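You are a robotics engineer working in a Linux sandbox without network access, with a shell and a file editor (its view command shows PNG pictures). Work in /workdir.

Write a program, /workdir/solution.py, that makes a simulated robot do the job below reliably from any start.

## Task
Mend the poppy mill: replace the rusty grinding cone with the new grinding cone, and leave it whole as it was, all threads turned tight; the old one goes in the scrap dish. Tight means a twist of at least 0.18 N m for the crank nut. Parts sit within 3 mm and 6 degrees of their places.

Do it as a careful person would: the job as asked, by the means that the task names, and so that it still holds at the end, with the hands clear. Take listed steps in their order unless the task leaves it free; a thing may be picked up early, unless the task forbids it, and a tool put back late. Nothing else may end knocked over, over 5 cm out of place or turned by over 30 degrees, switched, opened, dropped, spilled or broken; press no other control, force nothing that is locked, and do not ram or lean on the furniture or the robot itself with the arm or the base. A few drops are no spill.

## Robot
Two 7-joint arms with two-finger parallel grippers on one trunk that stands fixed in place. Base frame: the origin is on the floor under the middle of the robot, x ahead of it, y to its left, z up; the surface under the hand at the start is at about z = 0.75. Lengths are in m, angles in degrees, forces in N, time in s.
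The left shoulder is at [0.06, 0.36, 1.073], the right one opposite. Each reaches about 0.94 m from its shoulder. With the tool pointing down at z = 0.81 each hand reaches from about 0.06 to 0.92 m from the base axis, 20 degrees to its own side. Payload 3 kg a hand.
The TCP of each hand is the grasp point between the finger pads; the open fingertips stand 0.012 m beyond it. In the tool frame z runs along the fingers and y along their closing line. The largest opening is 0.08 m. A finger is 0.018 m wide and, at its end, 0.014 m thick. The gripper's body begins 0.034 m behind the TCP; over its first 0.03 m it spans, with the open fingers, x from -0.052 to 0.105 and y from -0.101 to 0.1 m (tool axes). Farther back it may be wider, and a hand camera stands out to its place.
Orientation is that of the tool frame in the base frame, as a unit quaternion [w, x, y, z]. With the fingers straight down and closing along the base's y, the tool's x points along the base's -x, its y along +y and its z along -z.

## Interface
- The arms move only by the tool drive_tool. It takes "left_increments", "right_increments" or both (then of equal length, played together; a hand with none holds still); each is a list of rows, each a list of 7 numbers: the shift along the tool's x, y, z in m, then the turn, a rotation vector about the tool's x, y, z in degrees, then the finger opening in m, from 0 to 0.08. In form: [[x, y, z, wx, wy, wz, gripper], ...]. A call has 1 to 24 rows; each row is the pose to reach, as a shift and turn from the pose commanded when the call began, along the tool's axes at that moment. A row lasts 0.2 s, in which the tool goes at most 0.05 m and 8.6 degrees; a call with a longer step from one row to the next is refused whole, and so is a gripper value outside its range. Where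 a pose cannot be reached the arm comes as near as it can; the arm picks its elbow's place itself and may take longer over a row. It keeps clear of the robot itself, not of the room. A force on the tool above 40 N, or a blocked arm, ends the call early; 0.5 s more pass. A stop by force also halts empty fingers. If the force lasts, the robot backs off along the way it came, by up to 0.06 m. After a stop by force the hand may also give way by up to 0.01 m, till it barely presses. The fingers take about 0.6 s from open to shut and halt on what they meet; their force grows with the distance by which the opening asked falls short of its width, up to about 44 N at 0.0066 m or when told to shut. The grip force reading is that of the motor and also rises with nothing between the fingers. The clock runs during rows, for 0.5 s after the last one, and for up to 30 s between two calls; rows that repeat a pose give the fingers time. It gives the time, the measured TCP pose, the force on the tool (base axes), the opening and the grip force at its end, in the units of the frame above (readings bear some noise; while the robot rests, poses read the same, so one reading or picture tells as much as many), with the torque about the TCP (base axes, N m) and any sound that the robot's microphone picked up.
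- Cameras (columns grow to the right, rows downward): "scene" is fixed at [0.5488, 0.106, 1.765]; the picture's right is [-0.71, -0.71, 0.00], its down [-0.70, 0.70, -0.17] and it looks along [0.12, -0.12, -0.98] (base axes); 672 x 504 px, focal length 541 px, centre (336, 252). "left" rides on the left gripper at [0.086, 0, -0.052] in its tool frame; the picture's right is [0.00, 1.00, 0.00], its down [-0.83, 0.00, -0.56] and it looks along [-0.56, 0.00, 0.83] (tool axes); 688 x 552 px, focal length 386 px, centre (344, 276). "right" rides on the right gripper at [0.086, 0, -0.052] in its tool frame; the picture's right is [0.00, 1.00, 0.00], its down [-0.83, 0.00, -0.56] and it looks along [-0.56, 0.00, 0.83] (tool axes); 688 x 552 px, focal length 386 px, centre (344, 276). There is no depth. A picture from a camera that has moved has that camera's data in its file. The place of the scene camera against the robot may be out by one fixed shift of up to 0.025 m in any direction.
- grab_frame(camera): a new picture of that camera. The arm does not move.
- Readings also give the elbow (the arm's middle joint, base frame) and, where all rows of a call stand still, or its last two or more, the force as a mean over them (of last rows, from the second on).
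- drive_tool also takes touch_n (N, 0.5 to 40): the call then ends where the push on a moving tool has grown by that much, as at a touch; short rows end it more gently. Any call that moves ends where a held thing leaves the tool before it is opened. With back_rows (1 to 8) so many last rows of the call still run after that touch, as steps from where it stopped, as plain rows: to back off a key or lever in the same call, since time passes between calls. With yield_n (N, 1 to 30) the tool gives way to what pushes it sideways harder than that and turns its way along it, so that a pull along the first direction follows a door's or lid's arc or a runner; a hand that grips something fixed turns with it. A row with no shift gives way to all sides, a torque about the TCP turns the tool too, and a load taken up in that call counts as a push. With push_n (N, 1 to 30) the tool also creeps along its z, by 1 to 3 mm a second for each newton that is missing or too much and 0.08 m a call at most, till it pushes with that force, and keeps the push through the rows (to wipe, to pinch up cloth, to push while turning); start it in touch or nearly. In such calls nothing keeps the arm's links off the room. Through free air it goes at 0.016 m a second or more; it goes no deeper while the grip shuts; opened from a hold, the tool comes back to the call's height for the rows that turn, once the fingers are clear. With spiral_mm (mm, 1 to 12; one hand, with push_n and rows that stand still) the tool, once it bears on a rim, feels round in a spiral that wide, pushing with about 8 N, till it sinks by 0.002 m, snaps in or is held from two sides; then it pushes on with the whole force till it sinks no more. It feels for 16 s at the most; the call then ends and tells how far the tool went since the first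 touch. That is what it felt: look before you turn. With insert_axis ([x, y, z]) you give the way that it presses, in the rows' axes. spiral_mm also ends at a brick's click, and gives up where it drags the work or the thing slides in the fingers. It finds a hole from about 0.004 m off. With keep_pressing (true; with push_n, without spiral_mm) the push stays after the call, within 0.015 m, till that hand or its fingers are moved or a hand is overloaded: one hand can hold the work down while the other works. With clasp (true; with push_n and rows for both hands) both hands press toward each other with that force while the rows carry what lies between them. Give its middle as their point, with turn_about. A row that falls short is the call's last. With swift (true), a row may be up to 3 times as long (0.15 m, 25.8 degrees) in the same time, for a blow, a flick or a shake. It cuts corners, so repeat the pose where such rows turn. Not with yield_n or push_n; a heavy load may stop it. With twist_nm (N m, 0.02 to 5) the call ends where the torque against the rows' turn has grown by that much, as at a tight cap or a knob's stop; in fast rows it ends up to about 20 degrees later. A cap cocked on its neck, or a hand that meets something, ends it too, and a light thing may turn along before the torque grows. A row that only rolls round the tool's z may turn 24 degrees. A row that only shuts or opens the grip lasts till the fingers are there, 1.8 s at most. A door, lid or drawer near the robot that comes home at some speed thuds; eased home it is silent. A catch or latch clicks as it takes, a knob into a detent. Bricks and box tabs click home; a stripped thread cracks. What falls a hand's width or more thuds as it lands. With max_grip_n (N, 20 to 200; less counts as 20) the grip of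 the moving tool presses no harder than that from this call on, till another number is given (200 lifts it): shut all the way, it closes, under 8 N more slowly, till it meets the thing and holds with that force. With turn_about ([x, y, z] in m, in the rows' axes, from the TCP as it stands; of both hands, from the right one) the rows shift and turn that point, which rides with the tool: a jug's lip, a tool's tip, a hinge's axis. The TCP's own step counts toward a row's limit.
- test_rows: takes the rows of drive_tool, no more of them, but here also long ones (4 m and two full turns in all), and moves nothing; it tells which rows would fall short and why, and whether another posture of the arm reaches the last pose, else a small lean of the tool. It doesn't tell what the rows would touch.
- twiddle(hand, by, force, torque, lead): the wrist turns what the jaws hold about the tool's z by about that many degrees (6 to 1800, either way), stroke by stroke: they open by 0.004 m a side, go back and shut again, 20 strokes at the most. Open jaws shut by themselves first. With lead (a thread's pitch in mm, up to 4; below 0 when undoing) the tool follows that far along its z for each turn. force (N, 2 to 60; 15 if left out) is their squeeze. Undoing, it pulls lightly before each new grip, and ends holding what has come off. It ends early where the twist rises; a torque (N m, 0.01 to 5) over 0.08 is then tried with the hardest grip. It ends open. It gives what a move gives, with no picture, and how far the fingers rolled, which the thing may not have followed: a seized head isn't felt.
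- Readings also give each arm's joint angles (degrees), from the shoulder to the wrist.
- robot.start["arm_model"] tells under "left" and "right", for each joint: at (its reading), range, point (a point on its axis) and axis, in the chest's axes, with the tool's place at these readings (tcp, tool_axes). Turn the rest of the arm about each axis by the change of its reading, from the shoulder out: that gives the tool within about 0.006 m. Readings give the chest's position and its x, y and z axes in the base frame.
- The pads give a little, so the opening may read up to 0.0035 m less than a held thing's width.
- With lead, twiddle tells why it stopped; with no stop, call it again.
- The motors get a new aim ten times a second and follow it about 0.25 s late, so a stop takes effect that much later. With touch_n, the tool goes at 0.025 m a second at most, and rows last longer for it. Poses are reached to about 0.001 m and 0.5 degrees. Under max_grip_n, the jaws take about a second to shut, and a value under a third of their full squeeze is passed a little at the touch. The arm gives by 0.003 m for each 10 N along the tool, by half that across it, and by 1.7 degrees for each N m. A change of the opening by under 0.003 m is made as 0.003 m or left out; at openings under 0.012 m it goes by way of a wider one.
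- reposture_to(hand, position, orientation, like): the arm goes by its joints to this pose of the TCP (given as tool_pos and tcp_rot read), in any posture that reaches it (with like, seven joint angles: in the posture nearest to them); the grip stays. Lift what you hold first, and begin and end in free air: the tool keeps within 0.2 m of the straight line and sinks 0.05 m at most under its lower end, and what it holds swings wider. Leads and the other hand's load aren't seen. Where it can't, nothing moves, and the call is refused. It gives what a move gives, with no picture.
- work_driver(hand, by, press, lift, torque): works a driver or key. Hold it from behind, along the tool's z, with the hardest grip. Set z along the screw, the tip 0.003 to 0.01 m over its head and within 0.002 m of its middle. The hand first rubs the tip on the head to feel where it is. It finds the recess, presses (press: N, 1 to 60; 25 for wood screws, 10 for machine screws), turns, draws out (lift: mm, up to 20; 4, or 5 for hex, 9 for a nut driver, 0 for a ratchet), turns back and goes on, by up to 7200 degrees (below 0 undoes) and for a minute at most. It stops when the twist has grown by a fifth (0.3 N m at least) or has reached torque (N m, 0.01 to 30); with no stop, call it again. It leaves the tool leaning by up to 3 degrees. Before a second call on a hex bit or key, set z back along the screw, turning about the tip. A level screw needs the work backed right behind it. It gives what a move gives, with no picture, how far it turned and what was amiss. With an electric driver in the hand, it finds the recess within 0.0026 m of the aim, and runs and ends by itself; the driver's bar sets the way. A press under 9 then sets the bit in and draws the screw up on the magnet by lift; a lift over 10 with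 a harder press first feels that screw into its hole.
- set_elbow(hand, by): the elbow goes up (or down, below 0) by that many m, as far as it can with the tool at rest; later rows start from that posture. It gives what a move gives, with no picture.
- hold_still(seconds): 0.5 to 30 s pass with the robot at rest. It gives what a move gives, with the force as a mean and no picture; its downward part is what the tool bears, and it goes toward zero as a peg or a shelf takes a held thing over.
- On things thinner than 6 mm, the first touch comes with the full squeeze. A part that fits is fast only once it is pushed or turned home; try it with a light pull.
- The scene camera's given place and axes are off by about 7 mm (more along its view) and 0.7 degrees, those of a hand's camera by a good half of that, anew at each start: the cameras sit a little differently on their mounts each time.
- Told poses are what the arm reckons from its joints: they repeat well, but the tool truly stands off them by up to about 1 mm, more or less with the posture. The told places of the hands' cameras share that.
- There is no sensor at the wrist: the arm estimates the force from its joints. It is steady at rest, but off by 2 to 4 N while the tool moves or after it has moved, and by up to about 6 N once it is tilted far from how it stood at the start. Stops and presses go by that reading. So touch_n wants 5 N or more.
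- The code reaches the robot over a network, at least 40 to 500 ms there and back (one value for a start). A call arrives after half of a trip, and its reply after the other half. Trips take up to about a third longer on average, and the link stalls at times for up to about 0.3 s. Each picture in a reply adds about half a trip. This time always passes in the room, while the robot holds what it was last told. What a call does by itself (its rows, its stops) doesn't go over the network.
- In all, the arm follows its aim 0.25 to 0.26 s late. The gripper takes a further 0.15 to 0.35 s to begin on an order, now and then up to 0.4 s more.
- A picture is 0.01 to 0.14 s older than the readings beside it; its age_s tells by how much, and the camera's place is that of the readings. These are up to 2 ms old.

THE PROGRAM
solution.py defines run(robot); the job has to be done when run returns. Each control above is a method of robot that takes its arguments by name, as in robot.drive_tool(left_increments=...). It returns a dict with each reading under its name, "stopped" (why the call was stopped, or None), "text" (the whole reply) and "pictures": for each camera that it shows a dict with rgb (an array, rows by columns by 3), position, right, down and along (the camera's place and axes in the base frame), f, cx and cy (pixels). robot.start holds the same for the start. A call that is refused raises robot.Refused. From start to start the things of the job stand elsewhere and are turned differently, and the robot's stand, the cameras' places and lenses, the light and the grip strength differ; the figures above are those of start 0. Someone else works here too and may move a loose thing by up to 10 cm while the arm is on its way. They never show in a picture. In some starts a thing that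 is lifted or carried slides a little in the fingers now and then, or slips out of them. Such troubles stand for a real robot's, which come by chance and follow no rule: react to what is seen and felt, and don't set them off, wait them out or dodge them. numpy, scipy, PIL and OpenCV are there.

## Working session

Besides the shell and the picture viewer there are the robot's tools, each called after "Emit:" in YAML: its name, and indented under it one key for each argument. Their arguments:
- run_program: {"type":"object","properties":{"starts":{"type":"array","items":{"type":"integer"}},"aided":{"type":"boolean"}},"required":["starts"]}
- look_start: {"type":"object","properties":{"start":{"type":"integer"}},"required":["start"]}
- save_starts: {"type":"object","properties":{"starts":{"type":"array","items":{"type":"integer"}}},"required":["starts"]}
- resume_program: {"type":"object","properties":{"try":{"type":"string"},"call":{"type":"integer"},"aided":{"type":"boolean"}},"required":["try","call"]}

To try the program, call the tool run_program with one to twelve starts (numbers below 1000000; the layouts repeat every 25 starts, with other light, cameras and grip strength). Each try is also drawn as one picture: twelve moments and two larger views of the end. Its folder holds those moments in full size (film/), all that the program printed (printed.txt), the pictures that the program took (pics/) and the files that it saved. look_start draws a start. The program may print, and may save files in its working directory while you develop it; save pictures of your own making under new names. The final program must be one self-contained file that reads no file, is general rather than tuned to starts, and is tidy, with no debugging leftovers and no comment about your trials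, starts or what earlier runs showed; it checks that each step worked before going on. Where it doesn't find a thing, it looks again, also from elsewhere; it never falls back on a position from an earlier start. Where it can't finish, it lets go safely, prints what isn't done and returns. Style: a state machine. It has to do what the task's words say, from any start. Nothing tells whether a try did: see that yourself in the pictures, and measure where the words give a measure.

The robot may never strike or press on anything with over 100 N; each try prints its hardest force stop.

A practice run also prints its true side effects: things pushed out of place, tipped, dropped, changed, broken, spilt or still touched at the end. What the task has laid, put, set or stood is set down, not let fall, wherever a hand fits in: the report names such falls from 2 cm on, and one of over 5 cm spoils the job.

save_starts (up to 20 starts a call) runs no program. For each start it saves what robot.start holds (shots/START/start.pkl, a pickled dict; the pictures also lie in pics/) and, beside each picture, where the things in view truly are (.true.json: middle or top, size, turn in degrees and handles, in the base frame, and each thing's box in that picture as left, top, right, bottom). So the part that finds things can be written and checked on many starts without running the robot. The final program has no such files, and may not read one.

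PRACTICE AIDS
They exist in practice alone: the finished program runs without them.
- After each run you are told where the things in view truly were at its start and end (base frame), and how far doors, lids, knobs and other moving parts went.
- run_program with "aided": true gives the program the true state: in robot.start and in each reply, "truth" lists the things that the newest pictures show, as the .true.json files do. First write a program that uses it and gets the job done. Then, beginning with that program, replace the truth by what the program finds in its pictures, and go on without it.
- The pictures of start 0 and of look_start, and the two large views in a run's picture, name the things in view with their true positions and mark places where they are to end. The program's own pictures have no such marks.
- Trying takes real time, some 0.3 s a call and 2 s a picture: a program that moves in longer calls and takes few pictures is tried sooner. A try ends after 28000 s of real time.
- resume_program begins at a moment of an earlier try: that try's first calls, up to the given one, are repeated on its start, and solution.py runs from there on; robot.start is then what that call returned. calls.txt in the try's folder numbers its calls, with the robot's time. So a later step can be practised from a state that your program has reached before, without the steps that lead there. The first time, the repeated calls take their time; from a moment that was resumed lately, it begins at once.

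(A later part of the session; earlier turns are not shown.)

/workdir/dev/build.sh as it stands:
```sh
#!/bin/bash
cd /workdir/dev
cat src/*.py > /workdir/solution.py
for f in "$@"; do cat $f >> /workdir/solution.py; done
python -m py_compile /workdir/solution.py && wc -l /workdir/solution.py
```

```bash
cd /workdir/dev/src; cat 70_job*
```

```text
# ---------------------------------------------------------------- the job

BOARD_TOP = 0.762
NUT_OPENING = 0.040
THREAD_START = 8 * MM
TIGHTEN_TO = 0.28
MOST_STATES, MOST_MISHAPS = 400, 12


class Job:
    """The state machine: each state is a method that returns the next one, or None at the end."""

    def __init__(self, robot):
        self.robot, self.bench = robot, Bench()
        self.arms = [Arm(robot, side) for side in ("left", "right")]
        self.arm = self.worker = self.arms[0]
        self.scene = self.scene_camera = None
        self.part = self.delivery = None
        self.threaded = self.tight = True
        self.mishaps = 0

    def run(self):
        state = self.survey
        try:
            for _ in range(MOST_STATES):
                try:
                    state = state()
                except Slipped:
                    state = self.after_slip
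                except (Blocked, self.robot.Refused):
                    state = self.back_off
                if state is None:
                    return print("The mill is mended and the rusty cone lies in the scrap dish.")
            raise Stuck("it takes too many tries")
        except Stuck as reason:
            self.give_up(reason)

    # ---- moving and looking

    def mishap(self, what):
        self.mishaps += 1
        print(what)
        if self.mishaps > MOST_MISHAPS:
            raise Stuck(what)

    def retire(self, arm):
        if span(arm.aim.p, arm.rest.p) > 0.01:
            arm.rise_to(BOARD_TOP + 0.22)
            arm.go(arm.rest, 0.048)
            if abs(arm.joints[2]) > 20:
                arm.unwind()

    def use(self, arm):
        if arm is not self.arm or abs(arm.joints[2]) > 50:
            self.retire(self.arm)
        self.arm = arm
        return arm

    def travel(self, goal, opening=None, settle=1):
        """Up, across and down to a pose, no higher than the things on the way need."""
        arm = self.arm
        z = self.bench.travel_height(arm, goal, opening or arm.opening)
        arm.rise_to(z)
        if z > goal.p[2] + MM:
            arm.go(arm.within_reach(goal.at_height(z)))
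        arm.go(goal, opening=opening, settle=settle)

    def overview(self):
        """A picture of the scene with the arms out of the way."""
        for arm in self.arms:
            self.retire(arm)
        picture = self.robot.grab_frame(camera="scene")["pictures"]["scene"]
        return View(picture, self.scene_camera or told_camera(picture))

    def look_at(self, place, height, yaw=0):
        """A picture of a place from that height over it, with the hand turned by yaw from straight out."""
        arm = self.arm
        tool = pointing_down(place + UP * height, arm.bearing(place) + yaw)
        self.travel(arm.within_reach(tool.nudged(vec(0.15 * height, 0, 0, 0, 0, 0))), 0.05)
        return arm.look()

    def nearest_arm(self, place):
        return min(self.arms, key=lambda arm: span(arm.shoulder, place))

    def check_hold(self):
        """Takes a picture and finds how the held part now sits in the fingers."""
        arm = self.arm
        view = arm.look()
        quality, hold = measure_hold(view, arm.part, arm.hold)
        if quality > SURE:
            arm.hold = hold
        return view

    # ---- states: getting to know the bench

    def survey(self):
        for _ in range(2):
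            self.scene = self.overview()
            self.bench.mill, quality = find_mill(self.scene, BOARD_TOP)
            if quality > SURE:
                return self.measure
        for arm in self.arms:
            self.use(arm).go(pointing_down(vec(0.6, 0.1 * arm.sense, 1.1), 0), settle=1)
            self.bench.mill, quality = find_mill(arm.look(), BOARD_TOP)
            if quality > SURE:
                return self.measure
        raise Stuck("the mill is nowhere to be seen")

    def measure(self):
        """Measures the mill from close by, and by it the cameras."""
        bench = self.bench
        self.use(self.nearest_arm(bench.mill.p))
        view = self.look_at(bench.mill.p - vec(0.05, 0, 0), 0.25)
        mill, quality = fit_mill(view, bench.mill.at_height(BOARD_TOP), 0.04)
        if quality < SURE:
            self.mishap("The mill doesn't show where it was expected.")
            return self.survey
        bench.mill = mill
        for part in bench.parts[:4]:
            part.pose = bench.home(part)
        arm = self.worker = self.use(self.nearest_arm(mill.p))
        views = []
        for yaw in (80, 0, -80):
            self.travel(pointing_down(mill.p + UP * 0.19, arm.bearing(mill.p) + yaw), NUT_OPENING)
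            views.append(arm.look())
        arm.eye, bench.mill = measure_mill(views, views[0].tool.inverse() @ views[0].camera, mill)
        for part in bench.parts[:4]:
            part.pose = bench.home(part)
        seen = fit_mill(self.scene, bench.mill, 0.04)[0]
        self.scene.camera = self.scene_camera = calibrate_scene(self.scene, seen, bench.mill)
        return self.take_stock

    def take_stock(self):
        bench, scene = self.bench, self.scene
        bench.board = find_board(scene, bench.mill)
        dish, quality = find_dish(scene, bench.mill.p[2])
        bench.dish = dish if quality > SURE else None
        others = bench.things()
        cones = [pose for _, pose in hunt(scene, CONE, [Pose(bench.mill.p)], 0.36, 30, 1.0)
                 if in_workspace(pose.p) and span(pose.p, bench.mill.p) > 0.09]
        cone = max(cones, key=lambda pose: judge(bench.new, [scene], pose, others))
        bench.new.pose = cone.at_height(bench.ground(cone.p))
        return self.choose

    # ---- state: what comes next

    def choose(self):
        bench = self.bench
        for part in bench.parts:
            if part.pose is None:
                self.part = part
                return self.search
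        if bench.dish is None:
            return self.seek_dish
        order = [bench.new, bench.bridge, bench.crank, bench.nut]
        if not bench.in_dish(bench.rusty):
            self.part, self.delivery = bench.rusty, self.scrap
            above = order[1:] if not bench.clear_of_mill(bench.rusty) else []
        else:
            order = list(itertools.dropwhile(bench.at_home, order))
            if order == [bench.nut] and bench.on_spindle(bench.nut) or not order and not self.tight:
                return self.screw
            if not order:
                return self.inspect
            self.part, self.delivery, above = order[0], self.fit, order[1:]
        in_the_way = [part for part in above if not bench.clear_of_mill(part)]
        if in_the_way:
            self.part, self.delivery = max(in_the_way, key=lambda part: part.pose(part.middle)[2]), self.park
        return self.unscrew if self.part is bench.nut and self.threaded else self.pick

    # ---- states: the nut

    def surround_nut(self):
        """Brings the open fingers round the nut on the spindle."""
        arm, bench = self.use(self.worker), self.bench
        place = bench.mill.at_height(bench.nut.pose.p[2] + bench.nut.grip).p
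        yaw = (arm.aim @ FLIP).yaw if span(arm.aim.p, place) < 0.02 else arm.bearing(place)
        tool = pointing_down(place, yaw)
        self.travel(tool.raised(0.03), NUT_OPENING, 0)
        if arm.feel(-UP * 0.03, 10) > 2 * MM:
            raise Blocked
        return arm

    def unscrew(self):
        arm, bench, nut = self.surround_nut(), self.bench, self.bench.nut
        self.tight = False
        for _ in range(6):
            arm.twiddle(-1800, 1.0)
            nut.pose = bench.mill.at_height(arm.pose.p[2] - nut.grip)
            if arm.opening == 0 and abs(arm.gap - nut.width) < 3.5 * MM:
                self.threaded = False
                arm.part, arm.hold, nut.pose = nut, arm.pose.inverse() @ nut.pose, None
                arm.grip(0.0)
                return self.lift
        raise Blocked

    def screw(self):
        arm, bench, nut = self.surround_nut(), self.bench, self.bench.nut
        self.threaded = True
        tight = False
        while not tight and nut.pose.p[2] > bench.home(nut).p[2] - THREAD_PITCH:
            turns = (nut.pose.p[2] - bench.home(nut).p[2]) / THREAD_PITCH + 1.5
            tight = arm.twiddle(min(1800, round(360 * turns)), TIGHTEN_TO)
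            nut.pose = nut.pose.at_height(arm.pose.p[2] - nut.grip)
        arm.go(backed(arm.aim, HOVER), opening=NUT_OPENING, settle=1)
        self.tight = self.confirm(nut, 0.0) and bench.at_home(nut) and tight
        if not self.tight:
            self.mishap("The crank nut hasn't come tight.")
        return self.choose

    # ---- states: taking a part

    def pick(self):
        bench, part = self.bench, self.part
        arms = [self.worker] + [arm for arm in self.arms if arm is not self.worker]
        for looks in range(5):
            plan = bench.plan_grasp(part, arms)
            if plan is None:
                raise Stuck(f"no hand gets at the {part.name}")
            arm, tool, opening = plan
            hover = backed(tool, HOVER)
            if looks and arm is self.arm and np.linalg.norm(hover.p - arm.aim.p) < 0.012 \
                    and np.abs(hover.R - arm.aim.R).max() < 0.3:
                break
            self.use(arm)
            self.travel(hover, opening)
            if not self.confirm(part, 0.015):
                return self.choose
        arm.go(backed(tool, HOVER - 0.01), opening=opening)
        if arm.feel(tool.p - arm.aim.p, 10) > 2 * MM:
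            part.spurned.append((arm, tool))
            raise Blocked
        arm.grip(0.0)
        if abs(arm.gap - part.width) > 3.5 * MM:
            part.spurned.append((arm, tool))
            arm.grip(opening)
            raise Blocked
        arm.part, arm.hold, part.pose = part, arm.pose.inverse() @ part.pose, None
        return self.lift

    def confirm(self, part, radius):
        """Looks whether the part lies where it is thought to; if not, it counts as lost."""
        bench, views = self.bench, [self.arm.look()]
        if bench.on_spindle(part):
            quality, pose = recognise_on_spindle(bench, part, views)
            if part.shape is CONE and not bench.at_home(bench.bridge) and quality < SURE:
                quality, pose = 1.0, bench.home(part)
        else:
            quality, pose = recognise(bench, part, views, part.pose, radius, part.pose.tilt > 3)
        part.last_seen, part.pose = part.pose.p, pose if quality > SURE else None
        if part.pose is None:
            self.mishap(f"The {part.name} isn't where it was expected.")
        return part.pose is not None

    def lift(self):
        """Draws the held part off the spindle, or up from where it lay."""
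        arm, mill = self.arm, self.bench.mill
        held = arm.aim @ arm.hold
        if span(held.p, mill.p) < 5 * MM:
            if arm.feel(UP * (mill.p[2] + SPINDLE_TIP + 0.012 - held.p[2]), 20) > 2 * MM:
                raise Blocked
        else:
            arm.go(arm.aim.raised(0.02), 0.01)
        self.check_hold()
        return self.delivery

    # ---- states: putting a part

    def lower(self, tool):
        """Sets the held part down with the tool at about that pose, and draws back."""
        arm, part = self.arm, self.arm.part
        arm.go(tool.raised(0.008), 0.012)
        if arm.feel(-UP * 0.012, 6, 2 * MM) > 0.008:
            arm.go(arm.aim.raised(0.01))
        part.pose = tool @ arm.hold
        part.spurned = []
        arm.let_go(part.width + 0.016)
        arm.go(backed(arm.aim, HOVER), settle=1)
        self.confirm(part, 0.012)
        return self.choose

    def approach(self, plan):
        """Carries the part to just over where plan() puts the tool, minding slides on the way."""
        for looks in range(4):
            tool = plan()
            if tool is None or looks and span(tool.p, self.arm.aim.p) < 0.012 and np.abs(tool.R - self.arm.aim.R).max() < 0.3:
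                break
            self.travel(tool.raised(0.025))
            view = self.check_hold()
            if self.delivery == self.scrap and not self.check_dish(view):
                return None
        return tool

    def park(self):
        self.delivery = self.park
        tool = self.approach(lambda: self.bench.parking(self.arm, self.worker, self.scene))
        if tool is None:
            raise Stuck(f"there is no room for the {self.part.name}")
        return self.lower(tool)

    def check_dish(self, view):
        arm, bench = self.arm, self.bench
        others = [(MILL, bench.mill), (arm.part.shape, arm.pose @ arm.hold)]
        dish, quality = fit_dish(view, Pose(bench.dish.p), 0.02, others)
        bench.dish = dish if quality > SURE else None
        return bench.dish is not None

    def scrap(self):
        tool = self.approach(lambda: self.bench.scrapping(self.arm))
        return self.park if tool is None else self.lower(tool)

    def fit(self):
        """Lowers the held part over the spindle onto its seat."""
        arm, bench, part = self.arm, self.bench, self.arm.part
        seat = part.seat + THREAD_START * (part is bench.nut)
        for attempt in range(3):
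            for looks in range(4):
                tool = bench.fitting(arm)
                if tool is None:
                    return self.park
                if looks and np.linalg.norm(tool.p - arm.pose.p) < 3 * MM and np.abs(tool.R - arm.pose.R).max() < 0.05:
                    break
                self.travel(tool) if span(tool.p, arm.aim.p) > 0.02 else arm.go(tool, 0.01, settle=1)
                view = self.check_hold()
            held = [(part.shape, arm.pose @ arm.hold)] + bench.things()[3:]
            mill, quality = follow_mill(view, bench.mill, held)
            tool = mill @ bench.mill.inverse() @ tool
            if span(mill.p, bench.mill.p) > 1.5 * MM:
                bench.move_mill(mill)
            arm.place_exactly(tool)
            depth = (tool @ arm.hold).p[2] - mill.p[2] - seat
            if self.sink(tool.p[2] - min(depth, bench.sinking(arm, tool, depth + 1.5 * MM))):
                part.pose, part.spurned = bench.mill.raised(seat), []
                arm.let_go(part.width + 0.010)
                arm.go(arm.aim.raised(HOVER), 0.02, settle=1)
                self.confirm(part, 0.0)
                return self.choose
            self.mishap(f"The {part.name} met something on its way to its seat.")
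            arm.go(arm.aim.at_height(tool.p[2]), 0.01)
        return self.park

    def sink(self, bottom):
        """Lowers the tool to that height, feeling round wherever its part bears; tells whether it got there."""
        arm, axis = self.arm, self.bench.mill.p
        twists = [0.8, -1.6, 2.4, -3.2] * (arm.part is self.bench.bridge)
        while True:
            arm.go(arm.aim.at_height(bottom - 0.5 * MM), 3 * MM, touch_n=6)
            bearing = arm.pose.p[2]
            if bearing > bottom + 2 * MM:
                arm.spiral()
            if arm.pose.p[2] < bottom + 2 * MM:
                return True
            if arm.pose.p[2] > bearing - 1.5 * MM:
                if not twists or bearing > bottom + 0.012:
                    return False
                arm.go(Pose(axis + UP * 2 * MM, about_z(twists.pop(0))) @ arm.aim.shifted(-axis), settle=1)

    # ---- states: mishaps

    def after_slip(self):
        arm, part = self.arm, self.arm.part
        part.last_seen, part.spurned = (arm.pose @ arm.hold).p, []
        arm.part = arm.hold = None
        self.mishap(f"The {part.name} slipped out of the fingers.")
        arm.rise_to(self.bench.mill.p[2] + 0.22)
        return self.choose

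    def back_off(self):
        arm, part = self.arm, self.part
        self.mishap("A move was stopped short.")
        if arm.part:
            arm.go(arm.within_reach(arm.aim.raised(0.02)), 0.01)
            self.check_hold()
            return self.lift
        if arm.opening < 0.01 and part:
            arm.grip(part.width + 0.012)
        arm.go(arm.within_reach(backed(arm.aim, HOVER)), 0.01)
        if part and part.pose:
            part.last_seen, part.pose = part.pose.p, None
        return self.choose if self.bench.board else self.survey

    def search(self):
        bench, part = self.bench, self.part
        if self.search_at(part.last_seen):
            return self.choose
        known = [(other.shape, other.pose) for other in bench.parts if other.pose]
        for place in changes(self.scene, self.overview(), bench.mill.p[2], known)[:4]:
            if self.search_at(place):
                return self.choose
        raise Stuck(f"the {part.name} is nowhere to be seen")

    def search_at(self, place):
        bench, part = self.bench, self.part
        place = vec(place[0], place[1], bench.ground(place))
        near_mill = span(place, bench.mill.p) < 0.1
        place[2] += 0.09 * near_mill
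        arm = self.use(self.worker if span(self.worker.shoulder, place) < 0.83 else self.nearest_arm(place))
        views = [self.look_at(place, 0.14, yaw) for yaw in (40, -40)]
        others = bench.things(part)
        fits = [recognise_on_spindle(bench, part, views)] if near_mill else []
        for askew in (False, True):
            if max([0] + [quality for quality, _ in fits]) < 0.72:
                for _, pose in spot(bench, part, views[-1], place, 0.08 if askew else 0.12, askew):
                    pose = settle(part, views, pose, others, True)
                    fits.append((judge(part, views, pose, others), pose))
        quality, pose = max(fits, key=lambda fit: fit[0])
        part.pose = pose if quality > SURE else None
        return part.pose is not None

    def seek_dish(self):
        bench = self.bench
        dish, quality = find_dish(self.overview(), bench.mill.p[2])
        for side in (1, -1):
            if quality < SURE:
                place = bench.mill.p + vec(-0.05, 0.2 * side, 0)
                self.use(self.nearest_arm(place))
                dish, quality = find_dish(self.look_at(place, 0.26), bench.mill.p[2])
        if quality < SURE:
            raise Stuck("the scrap dish is nowhere to be seen")
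        bench.dish = dish
        return self.choose

    # ---- states: the end

    def inspect(self):
        for arm in self.arms:
            self.retire(arm)
        return None

    def give_up(self, reason):
        bench = self.bench
        try:
            if self.arm.part:
                self.park()
            for arm in self.arms:
                self.retire(arm)
        except (Stuck, Blocked, Slipped, self.robot.Refused):
            pass
        print(f"Not finished: {reason}.")


def run(robot):
    Job(robot).run()
```

```bash
cd /workdir/dev; cat hook.py; cat mock.py; cat lk.py ds.py t8.py
```

```text
# ================================================================ DEV HOOK
import pickle as _pk, time as _tm, traceback as _tb
np.set_printoptions(precision=1, suppress=True, linewidth=250)
_LOG = open('log.txt', 'w'); _S = dict(n=0, clock=0.0, truth={}, fresh={}, looks=[], job=None)
_NAMES = {'crank nut': 'crank nut', 'crank': 'mill crank', 'bearing bridge': 'bearing bridge', 'rusty grinding cone': 'rusty grinding cone', 'new grinding cone': 'grinding cone'}
_CENTRE = {'crank nut': (0, 0, 8), 'crank': (41.4, 0, 21), 'bearing bridge': (0, 0, 4.5), 'rusty grinding cone': (0, 0, 22), 'new grinding cone': (0, 0, 22)}
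def _log(*a): print(f"[{_S['n']} {_S['clock']:.0f}]", *a, file=_LOG, flush=True)
def _p(pose): return 'None' if pose is None else f"{pose.p*1e3} y{pose.yaw:.1f} t{pose.tilt:.1f}"
def _err(part, pose):
    t = _S['fresh'].get(_NAMES[part.name])
    if t is None: return 'no truth'
    s = f"true {np.array(t['centre'])*1e3} y{t['yaw']} t{t['tilt']}"
    return s if pose is None else f"ERR {(pose(vec(*_CENTRE[part.name])*MM)-t['centre'])*1e3} " + s
def _short(t): return t.replace('the force on the tool changed by as much as was asked','TOUCH').replace('; the commanded pose is now the measured one','').replace('stopped in ','').replace(' (left hand)','').replace(' (right hand)','').split('; the commanded pose now')[0][:110]
class _Robot:
    def __init__(s, r): s._r = r; s.start = r.start; s.Refused = r.Refused; s._see(r.start)
    def _see(s, o):
        if o.get('truth') and o.get('pictures'):
            _S['fresh'] = {t['name']: t for t in o['truth']}; _S['truth'].update(_S['fresh'])
    def __getattr__(s, name):
        def call(**kw):
            try: o = getattr(s._r, name)(**kw)
            except s.Refused as e:
                _S['n'] += 1; _log('REFUSED', name, str(e)[:300]); raise
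            _S['n'] += 1; _S['clock'] = o.get('clock', _S['clock']); s._see(o); _S['last'] = o
            if name == 'grab_frame':
                pic = {k: v for k, v in o['pictures'][kw['camera']].items() if k != 'rgb'}; job = _S['job']; b = job.bench
                _S['looks'].append(dict(n=_S['n'], cam=kw['camera'], pic=pic, truth=o.get('truth'), gaps={a.side: a.gap for a in job.arms}, mounts={a.side: (a.mount.p, a.mount.R) for a in job.arms}, state=_S.get('state'),
                    part=job.part and job.part.name, poses={k: (v.p, v.R) for k, v in [('mill', b.mill), ('board', b.board), ('dish', b.dish), ('scene', job.scene_camera), ('hold', job.arm.hold)] + [(a.side, a.eye) for a in job.arms] + [(p.name, p.pose) for p in b.parts] if v}))
            if name == 'twiddle':
                h = kw['hand']; _log(f"   TW {kw} -> {np.array(o[h+'_tool_pos'])*1e3} f{np.array(o[h+'_contact_force'])} gap{o[h+'_finger_gap']*1e3:.1f} gf{o[h+'_grasp_force']} q7 {o[h+'_joint angles'][-1]}", [l[:150] for l in o['text'].split('\n') if not l.startswith(('left_', 'right_', 'chest', 'clock', 'stops so')) and 'joints allow' not in l])
            if name == 'drive_tool':
                h = 'left' if 'left_increments' in kw else 'right'; rows = kw[h + '_increments']
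                extra = [l[:130] for l in o['text'].split('\n') if not l.startswith(('left_', 'right_', 'chest', 'clock', 'stopped', 'stops so')) and 'joints allow' not in l]
                _log(f"   {h[0]} {len(rows)}r {np.array(rows[-1][:3])*1e3} {np.array(rows[-1][3:6])} g{rows[-1][6]*1e3:.0f} { {k: v for k, v in kw.items() if 'incr' not in k} or ''} -> {np.array(o[h+'_tool_pos'])*1e3} f{np.array(o[h+'_contact_force'])} tz{o[h+'_wrist_torque'][2]} gap{o[h+'_finger_gap']*1e3:.1f} gf{o[h+'_grasp_force']} q {[round(q) for q in o[h+'_joint angles']]}", _short(o['stopped'] or ''), extra or '')
            return o
        return call
def _wrap_state(name):
    f = getattr(Job, name)
    def g(self, *a, **k):
        _S['state'] = name; _log('STATE', name, self.part and self.part.name, *[x for x in a if isinstance(x, np.ndarray)]); return f(self, *a, **k)
    setattr(Job, name, g)
for _n in 'survey measure take_stock unscrew screw tighten pick lift park scrap fit after_slip back_off search search_at seek_dish inspect give_up'.split():
    if hasattr(Job, _n): _wrap_state(_n)
def _spy(name, show):
    f = globals()[name]
    def g(*a, **k):
        t = _tm.process_time(); r = f(*a, **k); _log(' ', name, show(r, *a), f'({_tm.process_time()-t:.1f}s)'); return r
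    globals()[name] = g
def _col(part, v, pose): 
    c = v.colour(pose(Shape().circle(7, part.middle[2] / MM, 12).points)); return None if c is None else (c + 4) / np.percentile(v.rgb[::4, ::4], 95) * 100
_spy('recognise', lambda r, b, part, views, *a: f"{part.name} q{r[0]:.2f} {_p(r[1])} {_err(part, r[1])} col{_col(part, views[-1], r[1])}")
_spy('recognise_on_spindle', lambda r, b, part, views: f"{part.name} q{r[0]:.2f} {_p(r[1])} {_err(part, r[1])} col{_col(part, views[-1], r[1])}")
_spy('measure_hold', lambda r, v, part, hold: f"{part.name} q{r[0]:.2f} was {hold.p*1e3} now {r[1].p*1e3} t{(FLIP@r[1]).tilt:.1f} {_p(v.tool@r[1])} {_err(part, v.tool@r[1])}")
_spy('spot', lambda r, b, part, v, place, rad, askew: f"{part.name} askew={askew} " + ' | '.join(f"q{q:.2f} {_p(p)}" for q, p in r[:3]) + ' ' + _err(part, r[0][1] if r else None))
_spy('measure_mill', lambda r, views, eye, mill: f"{_p(r[1])} was {_p(mill)} eye moved {(r[0].p-eye.p)*1e3} true {_S['truth'].get('poppy mill', {}).get('centre')}")
_spy('fit_mill', lambda r, *a: f"q{r[1]:.2f} {_p(r[0])}")
_spy('find_board', lambda r, *a: _p(r))
_spy('fit_dish', lambda r, *a: f"q{r[1]:.2f} {_p(r[0])} true {_S['fresh'].get('scrap dish', {}).get('centre')}")
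_spy('changes', lambda r, *a: str([p * 1e3 for p in r]))
_mishap = Job.mishap
def _mis(self, what): _log('MISHAP', what); return _mishap(self, what)
Job.mishap = _mis
_spy('follow_mill', lambda r, v, m, o: f"q{r[1]:.2f} {_p(r[0])} was {_p(m)} true {_S['fresh'].get('poppy mill', {}).get('centre')}")
def run(robot):
    r = _Robot(robot)
    try:
        _S['job'] = job = Job(r); job.run()
        for p in job.bench.parts: _log('END', p.name, _p(p.pose))
    except Exception:
        _log(_tb.format_exc()); print('CRASH', _tb.format_exc()[-120:])
    finally:
        _pk.dump(_S['looks'], open('looks.pkl', 'wb')); print(f"calls {_S['n']} clock {_S['clock']:.0f}")
import prod; from prod import *
class Refused(Exception): pass
class Mock:
    Refused=Refused
    def __init__(s,n):
        s.start=pickle.load(open(f'../shots/{n}/start.pkl','rb')); s.T=shot_truth(n); s.o=dict(s.start); s.clock=0; s.calls=0
        s.pose={h:tool_of(s.start,h) for h in('left','right')}; s.gap={'left':.08,'right':.08}; s.turns=0; s.job=None; s.pics=0; s.notes=[]
    def reply(s,stopped=None):
        for h,p in s.pose.items():
            q=Rotation.from_matrix(p.R).as_quat(); s.o[h+'_tcp_rot']=[q[3],*q[:3]]; s.o[h+'_tool_pos']=p.p; s.o[h+'_finger_gap']=s.gap[h]
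            arm=[a for a in s.job.arms if a.side==h][0]; s.o[h+'_joint angles']=[0]*6+[arm.wrist(p)]; s.o[h+'_wrist_torque']=[0,0,max(0,-s.turns*360*.02+.15)]
        s.o['stopped']=stopped; s.o['text']=''; s.calls+=1; return s.o
    def grab_frame(s,camera):
        s.pics+=1; s.clock+=.3; pic=dict(s.start['pictures'][camera])
        if camera!='scene':
            c=s.pose[camera]@tool_of(s.start,camera).inverse()@told_camera(pic); pic.update(position=c.p,right=c.R[:,0],down=c.R[:,1],along=c.R[:,2])
        return dict(pictures={camera:pic})
    def drive_tool(s,**kw):
        h='left' if 'left_increments' in kw else 'right'; rows=np.array(kw[h+'_increments']); arm=[a for a in s.job.arms if a.side==h][0]; b=s.job.bench
        assert len(rows)<=24,len(rows); prev=np.zeros(7); p0=s.pose[h]; stop=None
        for r in rows:
            a=np.linalg.norm(turn_of(turn(prev[3:6]).T@turn(r[3:6]))); roll=np.abs(r[[0,1,3,4]]).max()<1e-9
            assert np.linalg.norm(r[:3]-prev[:3])<=.05 and a<=(24 if roll else 8.6),(r,prev,a)
            s.pose[h]=p=p0.nudged(r); s.clock+=.2 if 'touch_n' not in kw else max(.2,np.linalg.norm(r[:3]-prev[:3])/.025)
            j=backed(p,HAND_LENGTH).p-arm.shoulder; al=j@p.axis; st=np.hypot(np.linalg.norm(j-al*p.axis)-WRIST_OFFSET,al)
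            if st>.7135 or not -209<arm.wrist(p)<119: s.notes.append(f'REACH {h} {p.p*1e3} {st:.4f} {arm.wrist(p):.0f}')
            part=s.job.part or b.nut; s.gap[h]=r[6] if r[6]>0 else part.width
            prev=r
        s.clock+=.8; return s.reply(stop)
    def twiddle(s,hand,by,force,torque,lead):
        d=max(min(by/360,2.5),-2.5); t=s.turns; s.turns=min(max(t-d,0),6.5); s.pose[hand]=s.pose[hand].raised((s.turns-t)*1.25e-3); s.clock+=60
        off=s.turns>=6.5 and by<0; s.gap[hand]=.0255 if off else .035; o=s.reply(); o[hand+'_grasp_force']=30 if off else 0
        o['text']='rose to the torque' if s.turns==0 else ''; return o
    def reposture_to(s,**k): return s.reply()
def go(n,verbose=False,shift=None):
    r=Mock(n); T=r.T; mill=Pose((*T['crank nut']['centre'][:2],.762),about_z(-90)) if 'crank nut' in T else Pose((*T['poppy mill']['centre'][:2],.762),about_z(-90))
    cone=Pose(vec(*T['grinding cone']['centre'])-UP*.022) if 'grinding cone' in T else Pose(mill.p+vec(-.1,-.15,0)); dish=mill.shifted(vec(-.055,.205,0))
    if shift is not None: cone=cone.shifted(shift[0]); dish=dish.shifted(shift[1])
    prod.calibrate_eye=lambda v:(Pose((.086,0,-.052)),1); prod.find_mill=prod.fit_mill=lambda *a:(mill,1); prod.measure_mill=lambda v,e,m:(e,mill); prod.calibrate_scene=lambda v,*a:v.camera
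    prod.find_board=lambda *a:mill.shifted(vec(.03,0,0)); prod.find_dish=prod.fit_dish=lambda *a:(dish,1); prod.hunt=lambda *a:[(1,cone)]; prod.judge=lambda *a:1
    prod.recognise=lambda b,p,v,g,*a:(1,g); prod.recognise_on_spindle=lambda b,p,v:(1,p.pose); prod.measure_hold=lambda v,p,h:(1,h); prod.refine=lambda v,s,p,*a:p; prod.sweep=lambda v,s,p,sh,*a:-np.linalg.norm(sh,axis=1)
    r.job=job=Job(r); log=[]
    for name in('pick','park','scrap','fit','unscrew','screw','lower'):
        def w(name=name,f=getattr(job,name)):
            def g(*a):
                t=time.time(); x=f(*a); log.append(f"{name}:{job.part.name[:7]}:{job.arm.side[0]}@{np.round(job.arm.aim.p*1e3).astype(int)}y{(job.arm.aim@FLIP).yaw:.0f}l{lean_of(job.arm.aim):.0f}({time.time()-t:.1f})"); return x
            return g
        if name!='scrap' and name!='park': setattr(job,name,w())
    t=time.time(); job.run(); print(n,mill.p[:2],cone.p[:2],f'calls {r.calls} pics {r.pics} clock {r.clock:.0f} cpu {time.time()-t:.0f}',len(log),r.notes[:2])
    if verbose: print(*log,sep='\n')
if __name__=='__main__':
    for n in map(int,sys.argv[1:]): go(n,len(sys.argv)<4)
from prod import *
def looks(run):
    L=pickle.load(open(f'/workdir/runs/{run}/looks.pkl','rb'))
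    F=sorted([f for f in glob.glob(f'/workdir/runs/{run}/pics/*.png') if not os.path.basename(f).startswith('000')],key=lambda f:int(os.path.basename(f).split('_')[0]))
    F=F[len(F)-len(L):] if len(F)>len(L) else F
    for l,f in zip(L,F): l['file']=f
    return {l['n']:l for l in L}
def view_of(l,eye=None):
    pic=dict(l['pic']); pic['rgb']=cv2.imread(l['file'])[:,:,::-1]
    P={k:Pose(*v) for k,v in l['poses'].items()}
    if l['cam']=='scene': return View(pic,P.get('scene') or told_camera(pic)),P
    mount=Pose(*l['mounts'][l['cam']]); tool=told_camera(pic)@mount.inverse()
    return View(pic,tool@(eye or P.get(l['cam']) or mount),tool,l['gaps'][l['cam']]).masked(),P
def truth_of(l): return {t['name']:t for t in l['truth'] or []}
def bench_of(P):
    b=Bench(); b.mill,b.board,b.dish=P.get('mill'),P.get('board'),P.get('dish')
    for p in b.parts: p.pose=P.get(p.name)
    return b
from lk import *
NAMES={'crank nut':'crank nut','crank':'mill crank','bearing bridge':'bearing bridge','rusty grinding cone':'rusty grinding cone','new grinding cone':'grinding cone'}
CENTRE={'crank nut':(0,0,8),'crank':(41.4,0,21),'bearing bridge':(0,0,4.5),'rusty grinding cone':(0,0,22),'new grinding cone':(0,0,22)}
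def samples():
    out=[]
    for s in (0,1,2,3,4,5,6,7,9,10,11,12):
        L=list(looks(f'014_start{s}').values())
        for i,l in enumerate(L):
            if l['cam']=='scene' and l['state']=='dropped' and i+3<len(L) and all(x['state']=='dropped' and x['cam']!='scene' for x in L[i+1:i+4]):
                ts=[truth_of(x).get(NAMES[l['part']]) for x in L[i+1:i+4]]; ts=[t for t in ts if t]
                if len(ts)>=2 and truth_of(l): out.append(dict(s=s,part=l['part'],first=L[0],scene=l,hands=L[i+1:i+4],t=ts[-1]))
    return out
if __name__=='__main__':
    S=samples(); ims=[]
    for k,x in sorted(enumerate(S),key=lambda e:e[1]['part']):
        v,P=view_of(x['hands'][1]); c=v.project(vec(*x['t']['centre'])); r=130 if x['part'] in('crank','bearing bridge') else 75
        im=cv2.getRectSubPix(cv2.imread(x['hands'][1]['file']),(2*r,2*r),tuple(map(float,c))); im=cv2.resize(im,(220,220),interpolation=cv2.INTER_AREA if r>110 else cv2.INTER_CUBIC)
        cv2.putText(im,f"{k} s{x['s']} t{x['t']['tilt']}",(2,12),0,0.45,(0,255,0),1); ims.append(im)
    print(len(S)); sheet(ims,8)
from ds import *
def changes(before, after, z, known, width):
    ratio = np.log(cv2.GaussianBlur(after.rgb, (0, 0), 1.2) + 20) - np.log(cv2.GaussianBlur(before.rgb, (0, 0), 1.2) + 20)
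    changed = (np.hypot(*np.gradient(ratio, axis=(0, 1))).max(axis=2) > 0.045).astype(np.uint8)
    for shape, pose in known:
        outline = cv2.convexHull(np.round(after.project(pose(shape.points))).astype(np.int32))
        cv2.polylines(cv2.fillConvexPoly(changed, outline, 0), [outline], True, 0, 9)
    size = width / after.pixel(after.ground(after.centre, z))
    full = cv2.GaussianBlur(changed.astype(np.float32), (0, 0), size / 3)
    rows, columns = np.nonzero((full >= cv2.dilate(full, np.ones((int(size), int(size))))) & (full > 0.05))
    order = np.argsort(-full[rows, columns])
    return [(p,f) for p,f in zip(after.ground(np.c_[columns, rows][order], z),full[rows,columns][order]) if in_workspace(p)],changed
S=samples(); ims=[]
for k,x in enumerate(S):
    v,P=view_of(x['scene']); v0,_=view_of(x['first']); b=bench_of(P); c=vec(*x['t']['centre'])
    known=[(p.shape,p.pose) for p in b.parts if p.pose]+[(MILL,b.mill)]
    pl,ch=changes(v0,v,b.mill.p[2],known,{'crank':.09,'bearing bridge':.11}.get(x['part'],.04))
    print(k,x['s'],x['part'],'t',x['t']['tilt'],'mill %.0f'%(span(c,b.mill.p)*1e3),' '.join(f"{span(p,c)*1e3:.0f}({f:.2f})" for p,f in pl[:9]))
    if k in (4,13,18,23,29,35): ims.append(cv2.resize(np.where(ch[...,None]>0,(0,255,0),v.rgb[:,:,::-1]*.7).astype(np.uint8),(560,420)))
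sheet(ims,3)
```

```bash
cd /workdir/dev; cat prod.py; ./build.sh; time python ds.py
```

```text
import glob,pickle,json,time,sys,os
for _f in sorted(glob.glob('/workdir/dev/src/*.py')): exec(compile(open(_f).read(),_f,'exec'))
np.set_printoptions(precision=2,suppress=True,linewidth=200)
def tool_of(r,h):
    q=r[h+'_tcp_rot']; return Pose(r[h+'_tool_pos'],Rotation.from_quat([*q[1:],q[0]]).as_matrix())
def drawv(v,items,sc=2,crop=None,text=None):
    im=cv2.resize(np.clip(v.rgb*(0.75+0.25*v.free[...,None]),0,255).astype(np.uint8)[:,:,::-1].copy(),None,fx=sc,fy=sc,interpolation=cv2.INTER_CUBIC if sc>1 else cv2.INTER_AREA)
    for j,(sh,po) in enumerate(items):
        if po is None: continue
        for p in v.edges(sh,po)[1]: cv2.circle(im,(int(round((p[0]+.5)*sc-.5)),int(round((p[1]+.5)*sc-.5))),1,[(0,255,0),(255,0,255),(255,255,0),(0,0,255)][j%4],-1)
    if crop: im=im[int(crop[1]*sc):int(crop[3]*sc),int(crop[0]*sc):int(crop[2]*sc)].copy()
    if text: cv2.putText(im,text,(3,14),0,0.45,(0,255,0),1)
    return im
def sheet(ims,cols,out='/workdir/dev/m1.png'):
    h=max(i.shape[0] for i in ims); w=max(i.shape[1] for i in ims)
    ims=[cv2.copyMakeBorder(i,0,h-i.shape[0],0,w-i.shape[1],cv2.BORDER_CONSTANT) for i in ims]
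    while len(ims)%cols: ims.append(np.zeros_like(ims[0]))
    cv2.imwrite(out,np.vstack([np.hstack(ims[i:i+cols]) for i in range(0,len(ims),cols)]))
def shot_truth(s):
    T={}
    for f in glob.glob(f'/workdir/shots/{s}/**/*.true.json',recursive=True):
        d=json.load(open(f)); d=d if isinstance(d,list) else d.get('things',d)
        for t in d: T[t['name']]=t
    return T
1575 /workdir/solution.py
41
real	0m2.337s
user	0m2.077s
sys	0m0.392s
```

View /workdir/dev/m1.png

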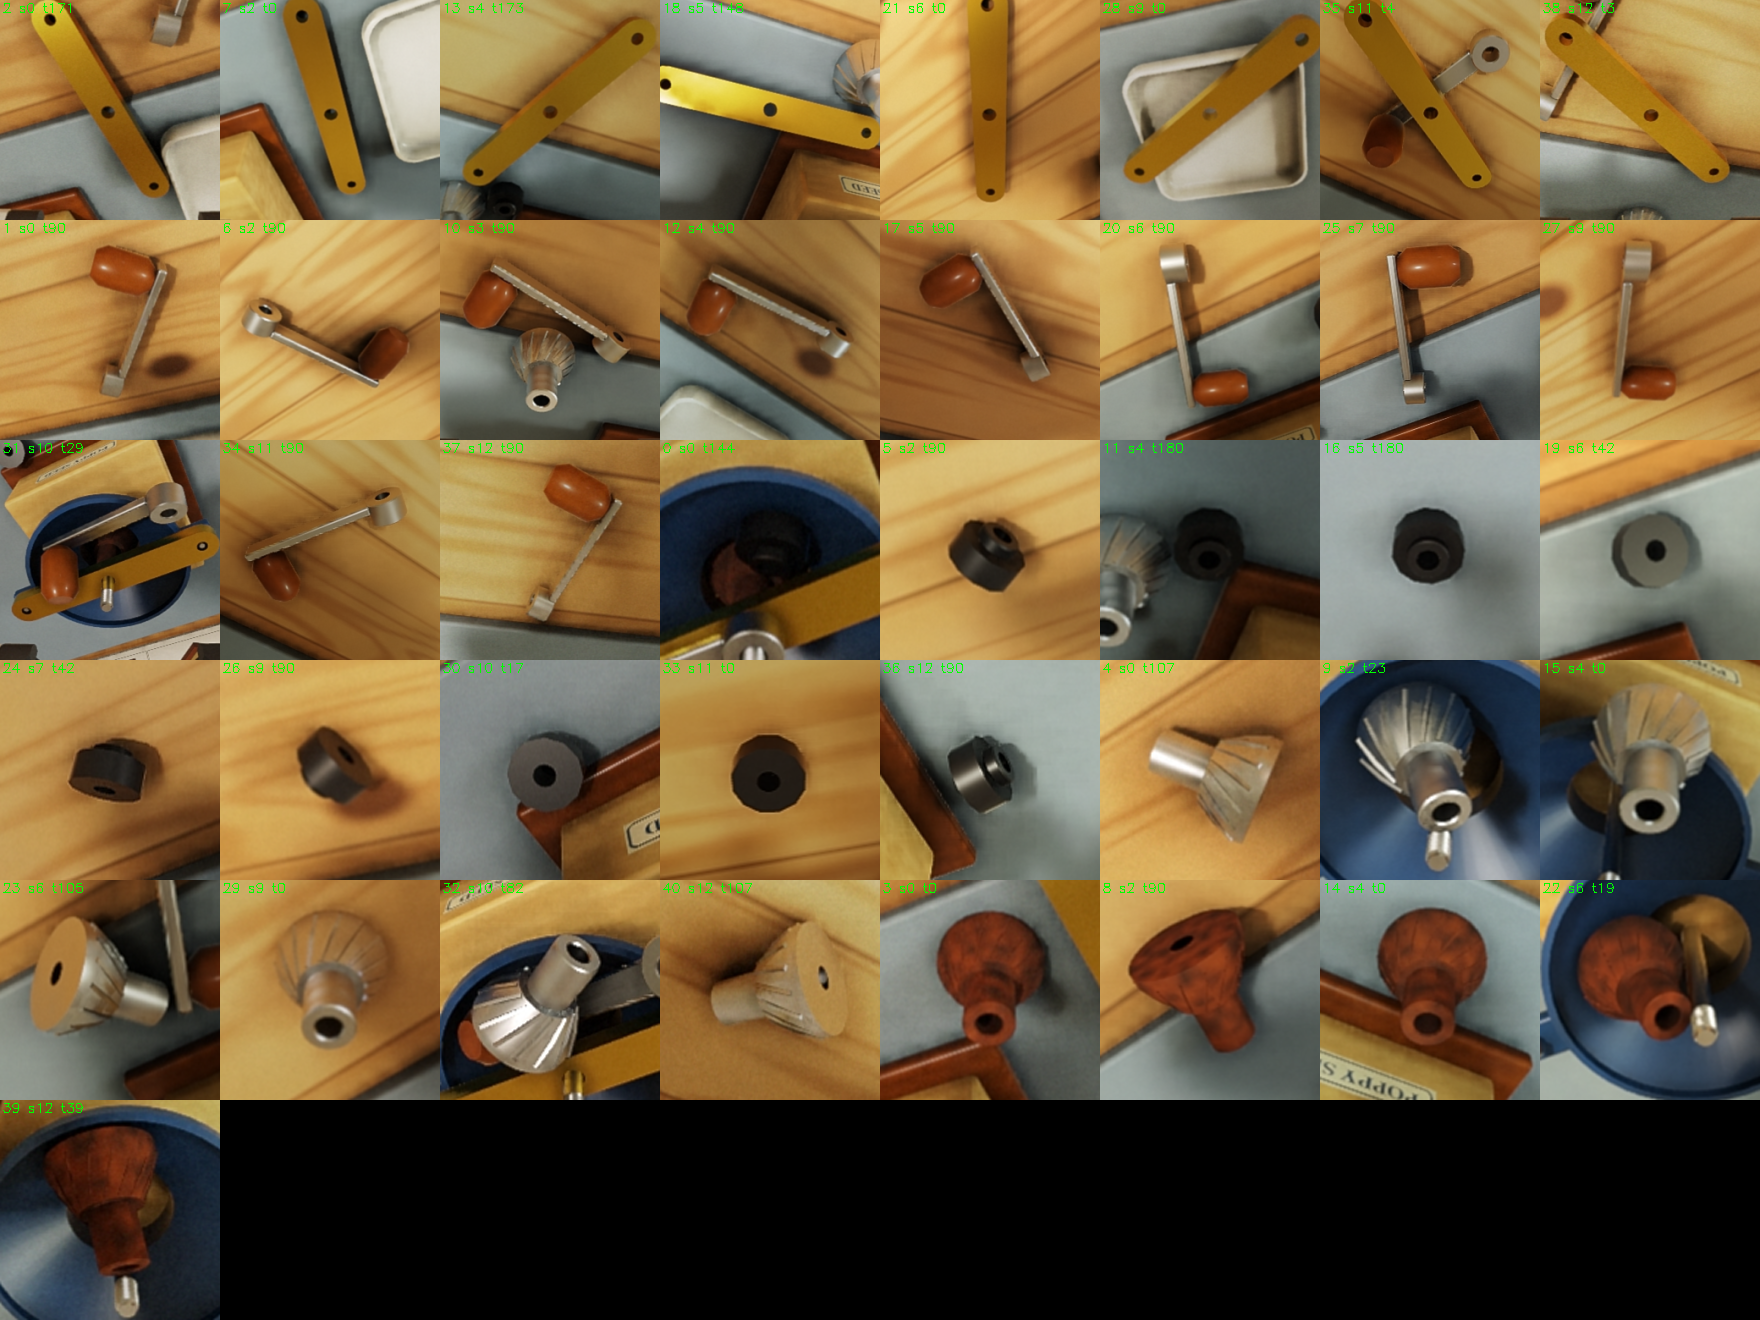

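```bash
cd /workdir; cp -r dev/src dev/old/src_017; grep -h follow_mill runs/017_start*/log.txt | cut -c1-150 | head -20; cat dev/e13.py | head -70; grep -l "24.5\|0.0245" dev/e*.py
```

```text
[94 336]   follow_mill q0.94 [764.7  19.8 761.4] y-89.5 t0.0 was [764.7  19.7 761.5] y-89.6 t0.0 true [0.765, 0.02, 0.832] (0.1s)
[113 365]   follow_mill q0.95 [764.9  19.7 761.6] y-89.6 t0.0 was [764.7  19.7 761.5] y-89.6 t0.0 true [0.765, 0.02, 0.832] (0.1s)
[131 392]   follow_mill q0.96 [764.7  19.6 761.5] y-89.6 t0.0 was [764.7  19.7 761.5] y-89.6 t0.0 true [0.765, 0.02, 0.832] (0.1s)
[149 421]   follow_mill q0.96 [764.8  19.7 761.6] y-89.6 t0.0 was [764.7  19.7 761.5] y-89.6 t0.0 true [0.765, 0.02, 0.832] (0.1s)
[96 330]   follow_mill q0.88 [765.6 -80.3 762.2] y-89.8 t0.0 was [765.5 -79.9 761.9] y-89.8 t0.0 true [0.765, -0.08, 0.832] (0.1s)
[132 405]   follow_mill q0.96 [766.1 -80.1 762.2] y-89.7 t0.0 was [765.5 -79.9 761.9] y-89.8 t0.0 true [0.765, -0.08, 0.832] (0.1s)
[177 532]   follow_mill q0.94 [766.1 -79.9 762.4] y-89.7 t0.0 was [765.5 -79.9 761.9] y-89.8 t0.0 true [0.765, -0.08, 0.832] (0.1s)
[195 570]   follow_mill q0.93 [765.2 -80.3 762.2] y-89.7 t0.0 was [765.5 -79.9 761.9] y-89.8 t0.0 true [0.765, -0.08, 0.832] (0.1s)
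[96 330]   follow_mill q0.92 [764.3 -79.7 762.4] y-90.0 t0.0 was [764.4 -79.8 762.4] y-90.1 t0.0 true [0.765, -0.08, 0.832] (0.1s)
[115 361]   follow_mill q0.94 [764.1 -79.7 762.5] y-90.0 t0.0 was [764.4 -79.8 762.4] y-90.1 t0.0 true [0.765, -0.08, 0.832] (0.1s)
[134 392]   follow_mill q0.90 [764.1 -79.7 762.5] y-90.1 t0.0 was [764.4 -79.8 762.4] y-90.1 t0.0 true [0.765, -0.08, 0.832] (0.1s)
[151 417]   follow_mill q0.96 [764.6 -79.6 762.5] y-89.9 t0.0 was [764.4 -79.8 762.4] y-90.1 t0.0 true [0.765, -0.08, 0.832] (0.1s)
[115 393]   follow_mill q0.94 [814.8 120.  760.8] y-89.7 t0.0 was [814.7 120.  760.9] y-89.7 t0.0 true [0.815, 0.12, 0.832] (0.1s)
[134 426]   follow_mill q0.95 [814.7 120.  761.1] y-89.7 t0.0 was [814.7 120.  760.9] y-89.7 t0.0 true [0.815, 0.12, 0.832] (0.1s)
[152 457]   follow_mill q0.99 [814.7 120.1 761.1] y-89.6 t0.0 was [814.7 120.  760.9] y-89.7 t0.0 true [0.815, 0.12, 0.832] (0.1s)
[169 485]   follow_mill q0.96 [814.9 120.1 761. ] y-89.8 t0.0 was [814.7 120.  760.9] y-89.7 t0.0 true [0.815, 0.12, 0.832] (0.1s)


def run(robot):
    arm=Arm(robot,'right'); p=vec(.50,-.20,.86)
    def probe(yaw,rot,z0,g=.03):
        tool=pointing_down(p,yaw).nudged(vec(0,0,0,*rot))
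        try:
            arm.go(tool,opening=g); arm.go(tool.at_height(.75+z0),0.02)
            arm.go(tool.at_height(.745),.003,touch_n=6); o=robot.hold_still(seconds=.5); arm.read(o)
            low=lambda sh:(arm.pose(sh.points)[:,2].min()-.75)*1e3
            print(yaw,rot,g,f"z {arm.pose.p[2]*1e3-750:.1f} lean {lean_of(arm.pose):.1f} model palm {low(PALM):.1f} tips {low(fingers_shape(g)):.1f}",o['right_contact_force'],o['right_wrist_torque'],[round(q) for q in o['right_joint angles']])
            arm.go(arm.aim.at_height(.86))
        except Blocked: print(yaw,rot,'blocked',np.round(arm.joints)); arm.go(arm.aim.at_height(.88))
    for a,z in ((52,.035),(58,.045),(66,.055),(76,.07)): probe(-90,(0,a,0),z)
    for a,z in ((33,.04),(38,.05),(45,.06),(55,.08)): probe(90,(0,-a,0),z)
    for a,z in ((30,.04),(40,.06)): probe(0,(-a,0,0),z); probe(0,(a,0,0),z)
```

```bash
cd /workdir; grep -h "slipped" runs/0*/log.txt | wc -l; for f in $(grep -l "slipped" runs/0*/log.txt); do echo $f; grep -B2 "STATE after_slip" $f | cut -c1-200; done | head -90
```

```text
11
runs/011_start8/log.txt
[122 260]    l 4r [  -0.3   -0.2 -145. ] [0. 0. 0.] g0  -> [544.8 199.7 953.3] f[ 0.2  0.8 -2.1] tz-0.17 gap17.5 gf39.3 q7 -10.9  
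[123 262]    l 8r [-274.2   65.3    0.5] [-0.1 -0.1 -0.2] g0  -> [631.6 174.  952.5] f[0.7 0.8 0.2] tz0.02 gap0.0 gf28.2 q7 -8.4 stopped in row 3 (left hand): the held thing left the tool; the command
[123 262] STATE after_slip new grinding cone
--
[154 314] STATE fit bearing bridge
[155 316]    l 4r [   0.    0. -145.] [-0. -0. -0.] g0  -> [584.   80.6 884.8] f[ 0.8  1.2 -0.3] tz0.09 gap0.0 gf30.5 q7 -8.9 stopped in row 3 (left hand): the held thing left the tool; the commanded 
[155 316] STATE after_slip bearing bridge
runs/014_start11/log.txt
[82 327]    r 21r [ -0.1   0.1 -81. ] [ 0. -0.  0.] g0 {'touch_n': 20} -> [763.9 -80.2 903.9] f[-3.9 -1.6 -2.8] tz-0.03 gap7.4 gf38.0 q7 16.3 row 13: TOUCH 
[83 328]    r 15r [ -0.1   0.1 -58.4] [ 0. -0. -0.] g0 {'touch_n': 20} -> [765.2 -79.2 929. ] f[-1.4 -0.2 -0.7] tz0.08 gap0.0 gf29.9 q7 16.2 row 7: the held thing left the tool 
[83 328] STATE after_slip rusty grinding cone
runs/014_start3/log.txt
[19 206]   measure_hold crank nut q0.83 was [ 0.3  0.2 14. ] now [ 0.6 -0.2 14.2] t0.9 [764.3 -80.9 913. ] y-90.3 t0.5 ERR [-0.7 -0.9 -1. ] true [765. -80. 922.] y29.0 t0 (0.2s)
[20 211]    r 21r [-64.1 -97.2  -2.3] [ 21.8   9.8 143. ] g0  -> [648.1 -69.5 929.6] f[-1.3  0.9 -0.7] tz-0.25 gap7.5 gf0.0 q7 -60.0 row 21: the held thing left the tool ['heard: thud']
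[20 211] STATE after_slip crank nut
runs/014_start9/log.txt
[78 314]    l 21r [ -1.1   0.1 -83.4] [-0. -0.  0.] g0 {'touch_n': 20} -> [764.6  21.  910.8] f[-4.5  2.4 -3.1] tz-0.1 gap7.3 gf31.0 q7 -36.1 row 13: TOUCH 
[79 315]    l 13r [ -0.7   0.  -49.8] [-0. -0.  0.] g0 {'touch_n': 20} -> [764.4  20.  928.9] f[ 0.7 -0.8 -0.4] tz0.12 gap0.0 gf24.4 q7 -35.6 row 6: the held thing left the tool 
[79 315] STATE after_slip rusty grinding cone
runs/016_start1/log.txt
[94 329] STATE fit new grinding cone
[95 331]    r 4r [  -2.1   -1.6 -130. ] [-0.  0. -0.] g0  -> [ 696.6 -246.6  950.6] f[-0.7  0.7 -0.4] tz-0.01 gap0.0 gf31.9 q [4, 24, 7, 104, -4, 51, -18] row 4: the held thing left the tool ['heard: 
[95 331] STATE after_slip new grinding cone
runs/016_start11/log.txt
[20 214]    r 21r [-109.3 -108.8   -2. ] [  1.1  -1.8 164.8] g0  -> [612.1 -96.1 929.8] f[-1.2 -0.5  0.3] tz-0.02 gap25.4 gf37.2 q [12, 21, 14, 113, -6, 46, -37]  
[21 215]    r 5r [18.3 31.8 -0.2] [-0.3 -0.1 39.2] g0  -> [609.2 -96.3 929.3] f[-2.7 -0.6  0.3] tz-0.07 gap0.0 gf25.8 q [12, 21, 14, 114, -6, 46, -34] row 1: the held thing left the tool ['heard: thud
[21 215] STATE after_slip crank nut
runs/016_start3/log.txt
[91 321] STATE lift new grinding cone
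[92 323]    r 3r [  0.   -0.1 -20. ] [ 0. -0. -0.] g0  -> [ 637.3 -216.7  820.3] f[-2.3 -0.7  0.3] tz-0.08 gap0.0 gf28.1 q [7, 30, 7, 117, -7, 33, -11] row 3: the held thing left the tool 
[92 323] STATE after_slip new grinding cone
runs/017_start1/log.txt
[111 361] STATE fit bearing bridge
[112 363]    r 4r [  -0.4   -1.6 -145. ] [-0.  0.  0.] g0  -> [534.2 -40.8 792.2] f[-0.6  1.3  0.5] tz0.02 gap0.0 gf31.8 q [22, 32, 11, 122, -14, 28, -1] row 1: the held thing left the tool 
[112 363] STATE after_slip bearing bridge
--
[146 428] STATE fit crank
[147 430]    r 4r [  -0.6    0.4 -145. ] [-0.  0.  0.] g0  -> [ 583.9 -171.7  886.7] f[-2.1  0.4  1.6] tz0.03 gap0.0 gf35.1 q [4, 18, 16, 126, -7, 37, -21] row 3: the held thing left the tool 
[147 430] STATE after_slip crank
--
[160 477] STATE fit crank
[161 480]    r 4r [  -1.2   -0.6 -145. ] [ 0. -0. -0.] g0  -> [ 600.3 -153.3  905.4] f[-2.9  0.2  0. ] tz0.04 gap0.0 gf34.5 q [3, 19, 18, 121, -9, 41, -19] row 4: the held thing left the tool 
[161 480] STATE after_slip crank
```

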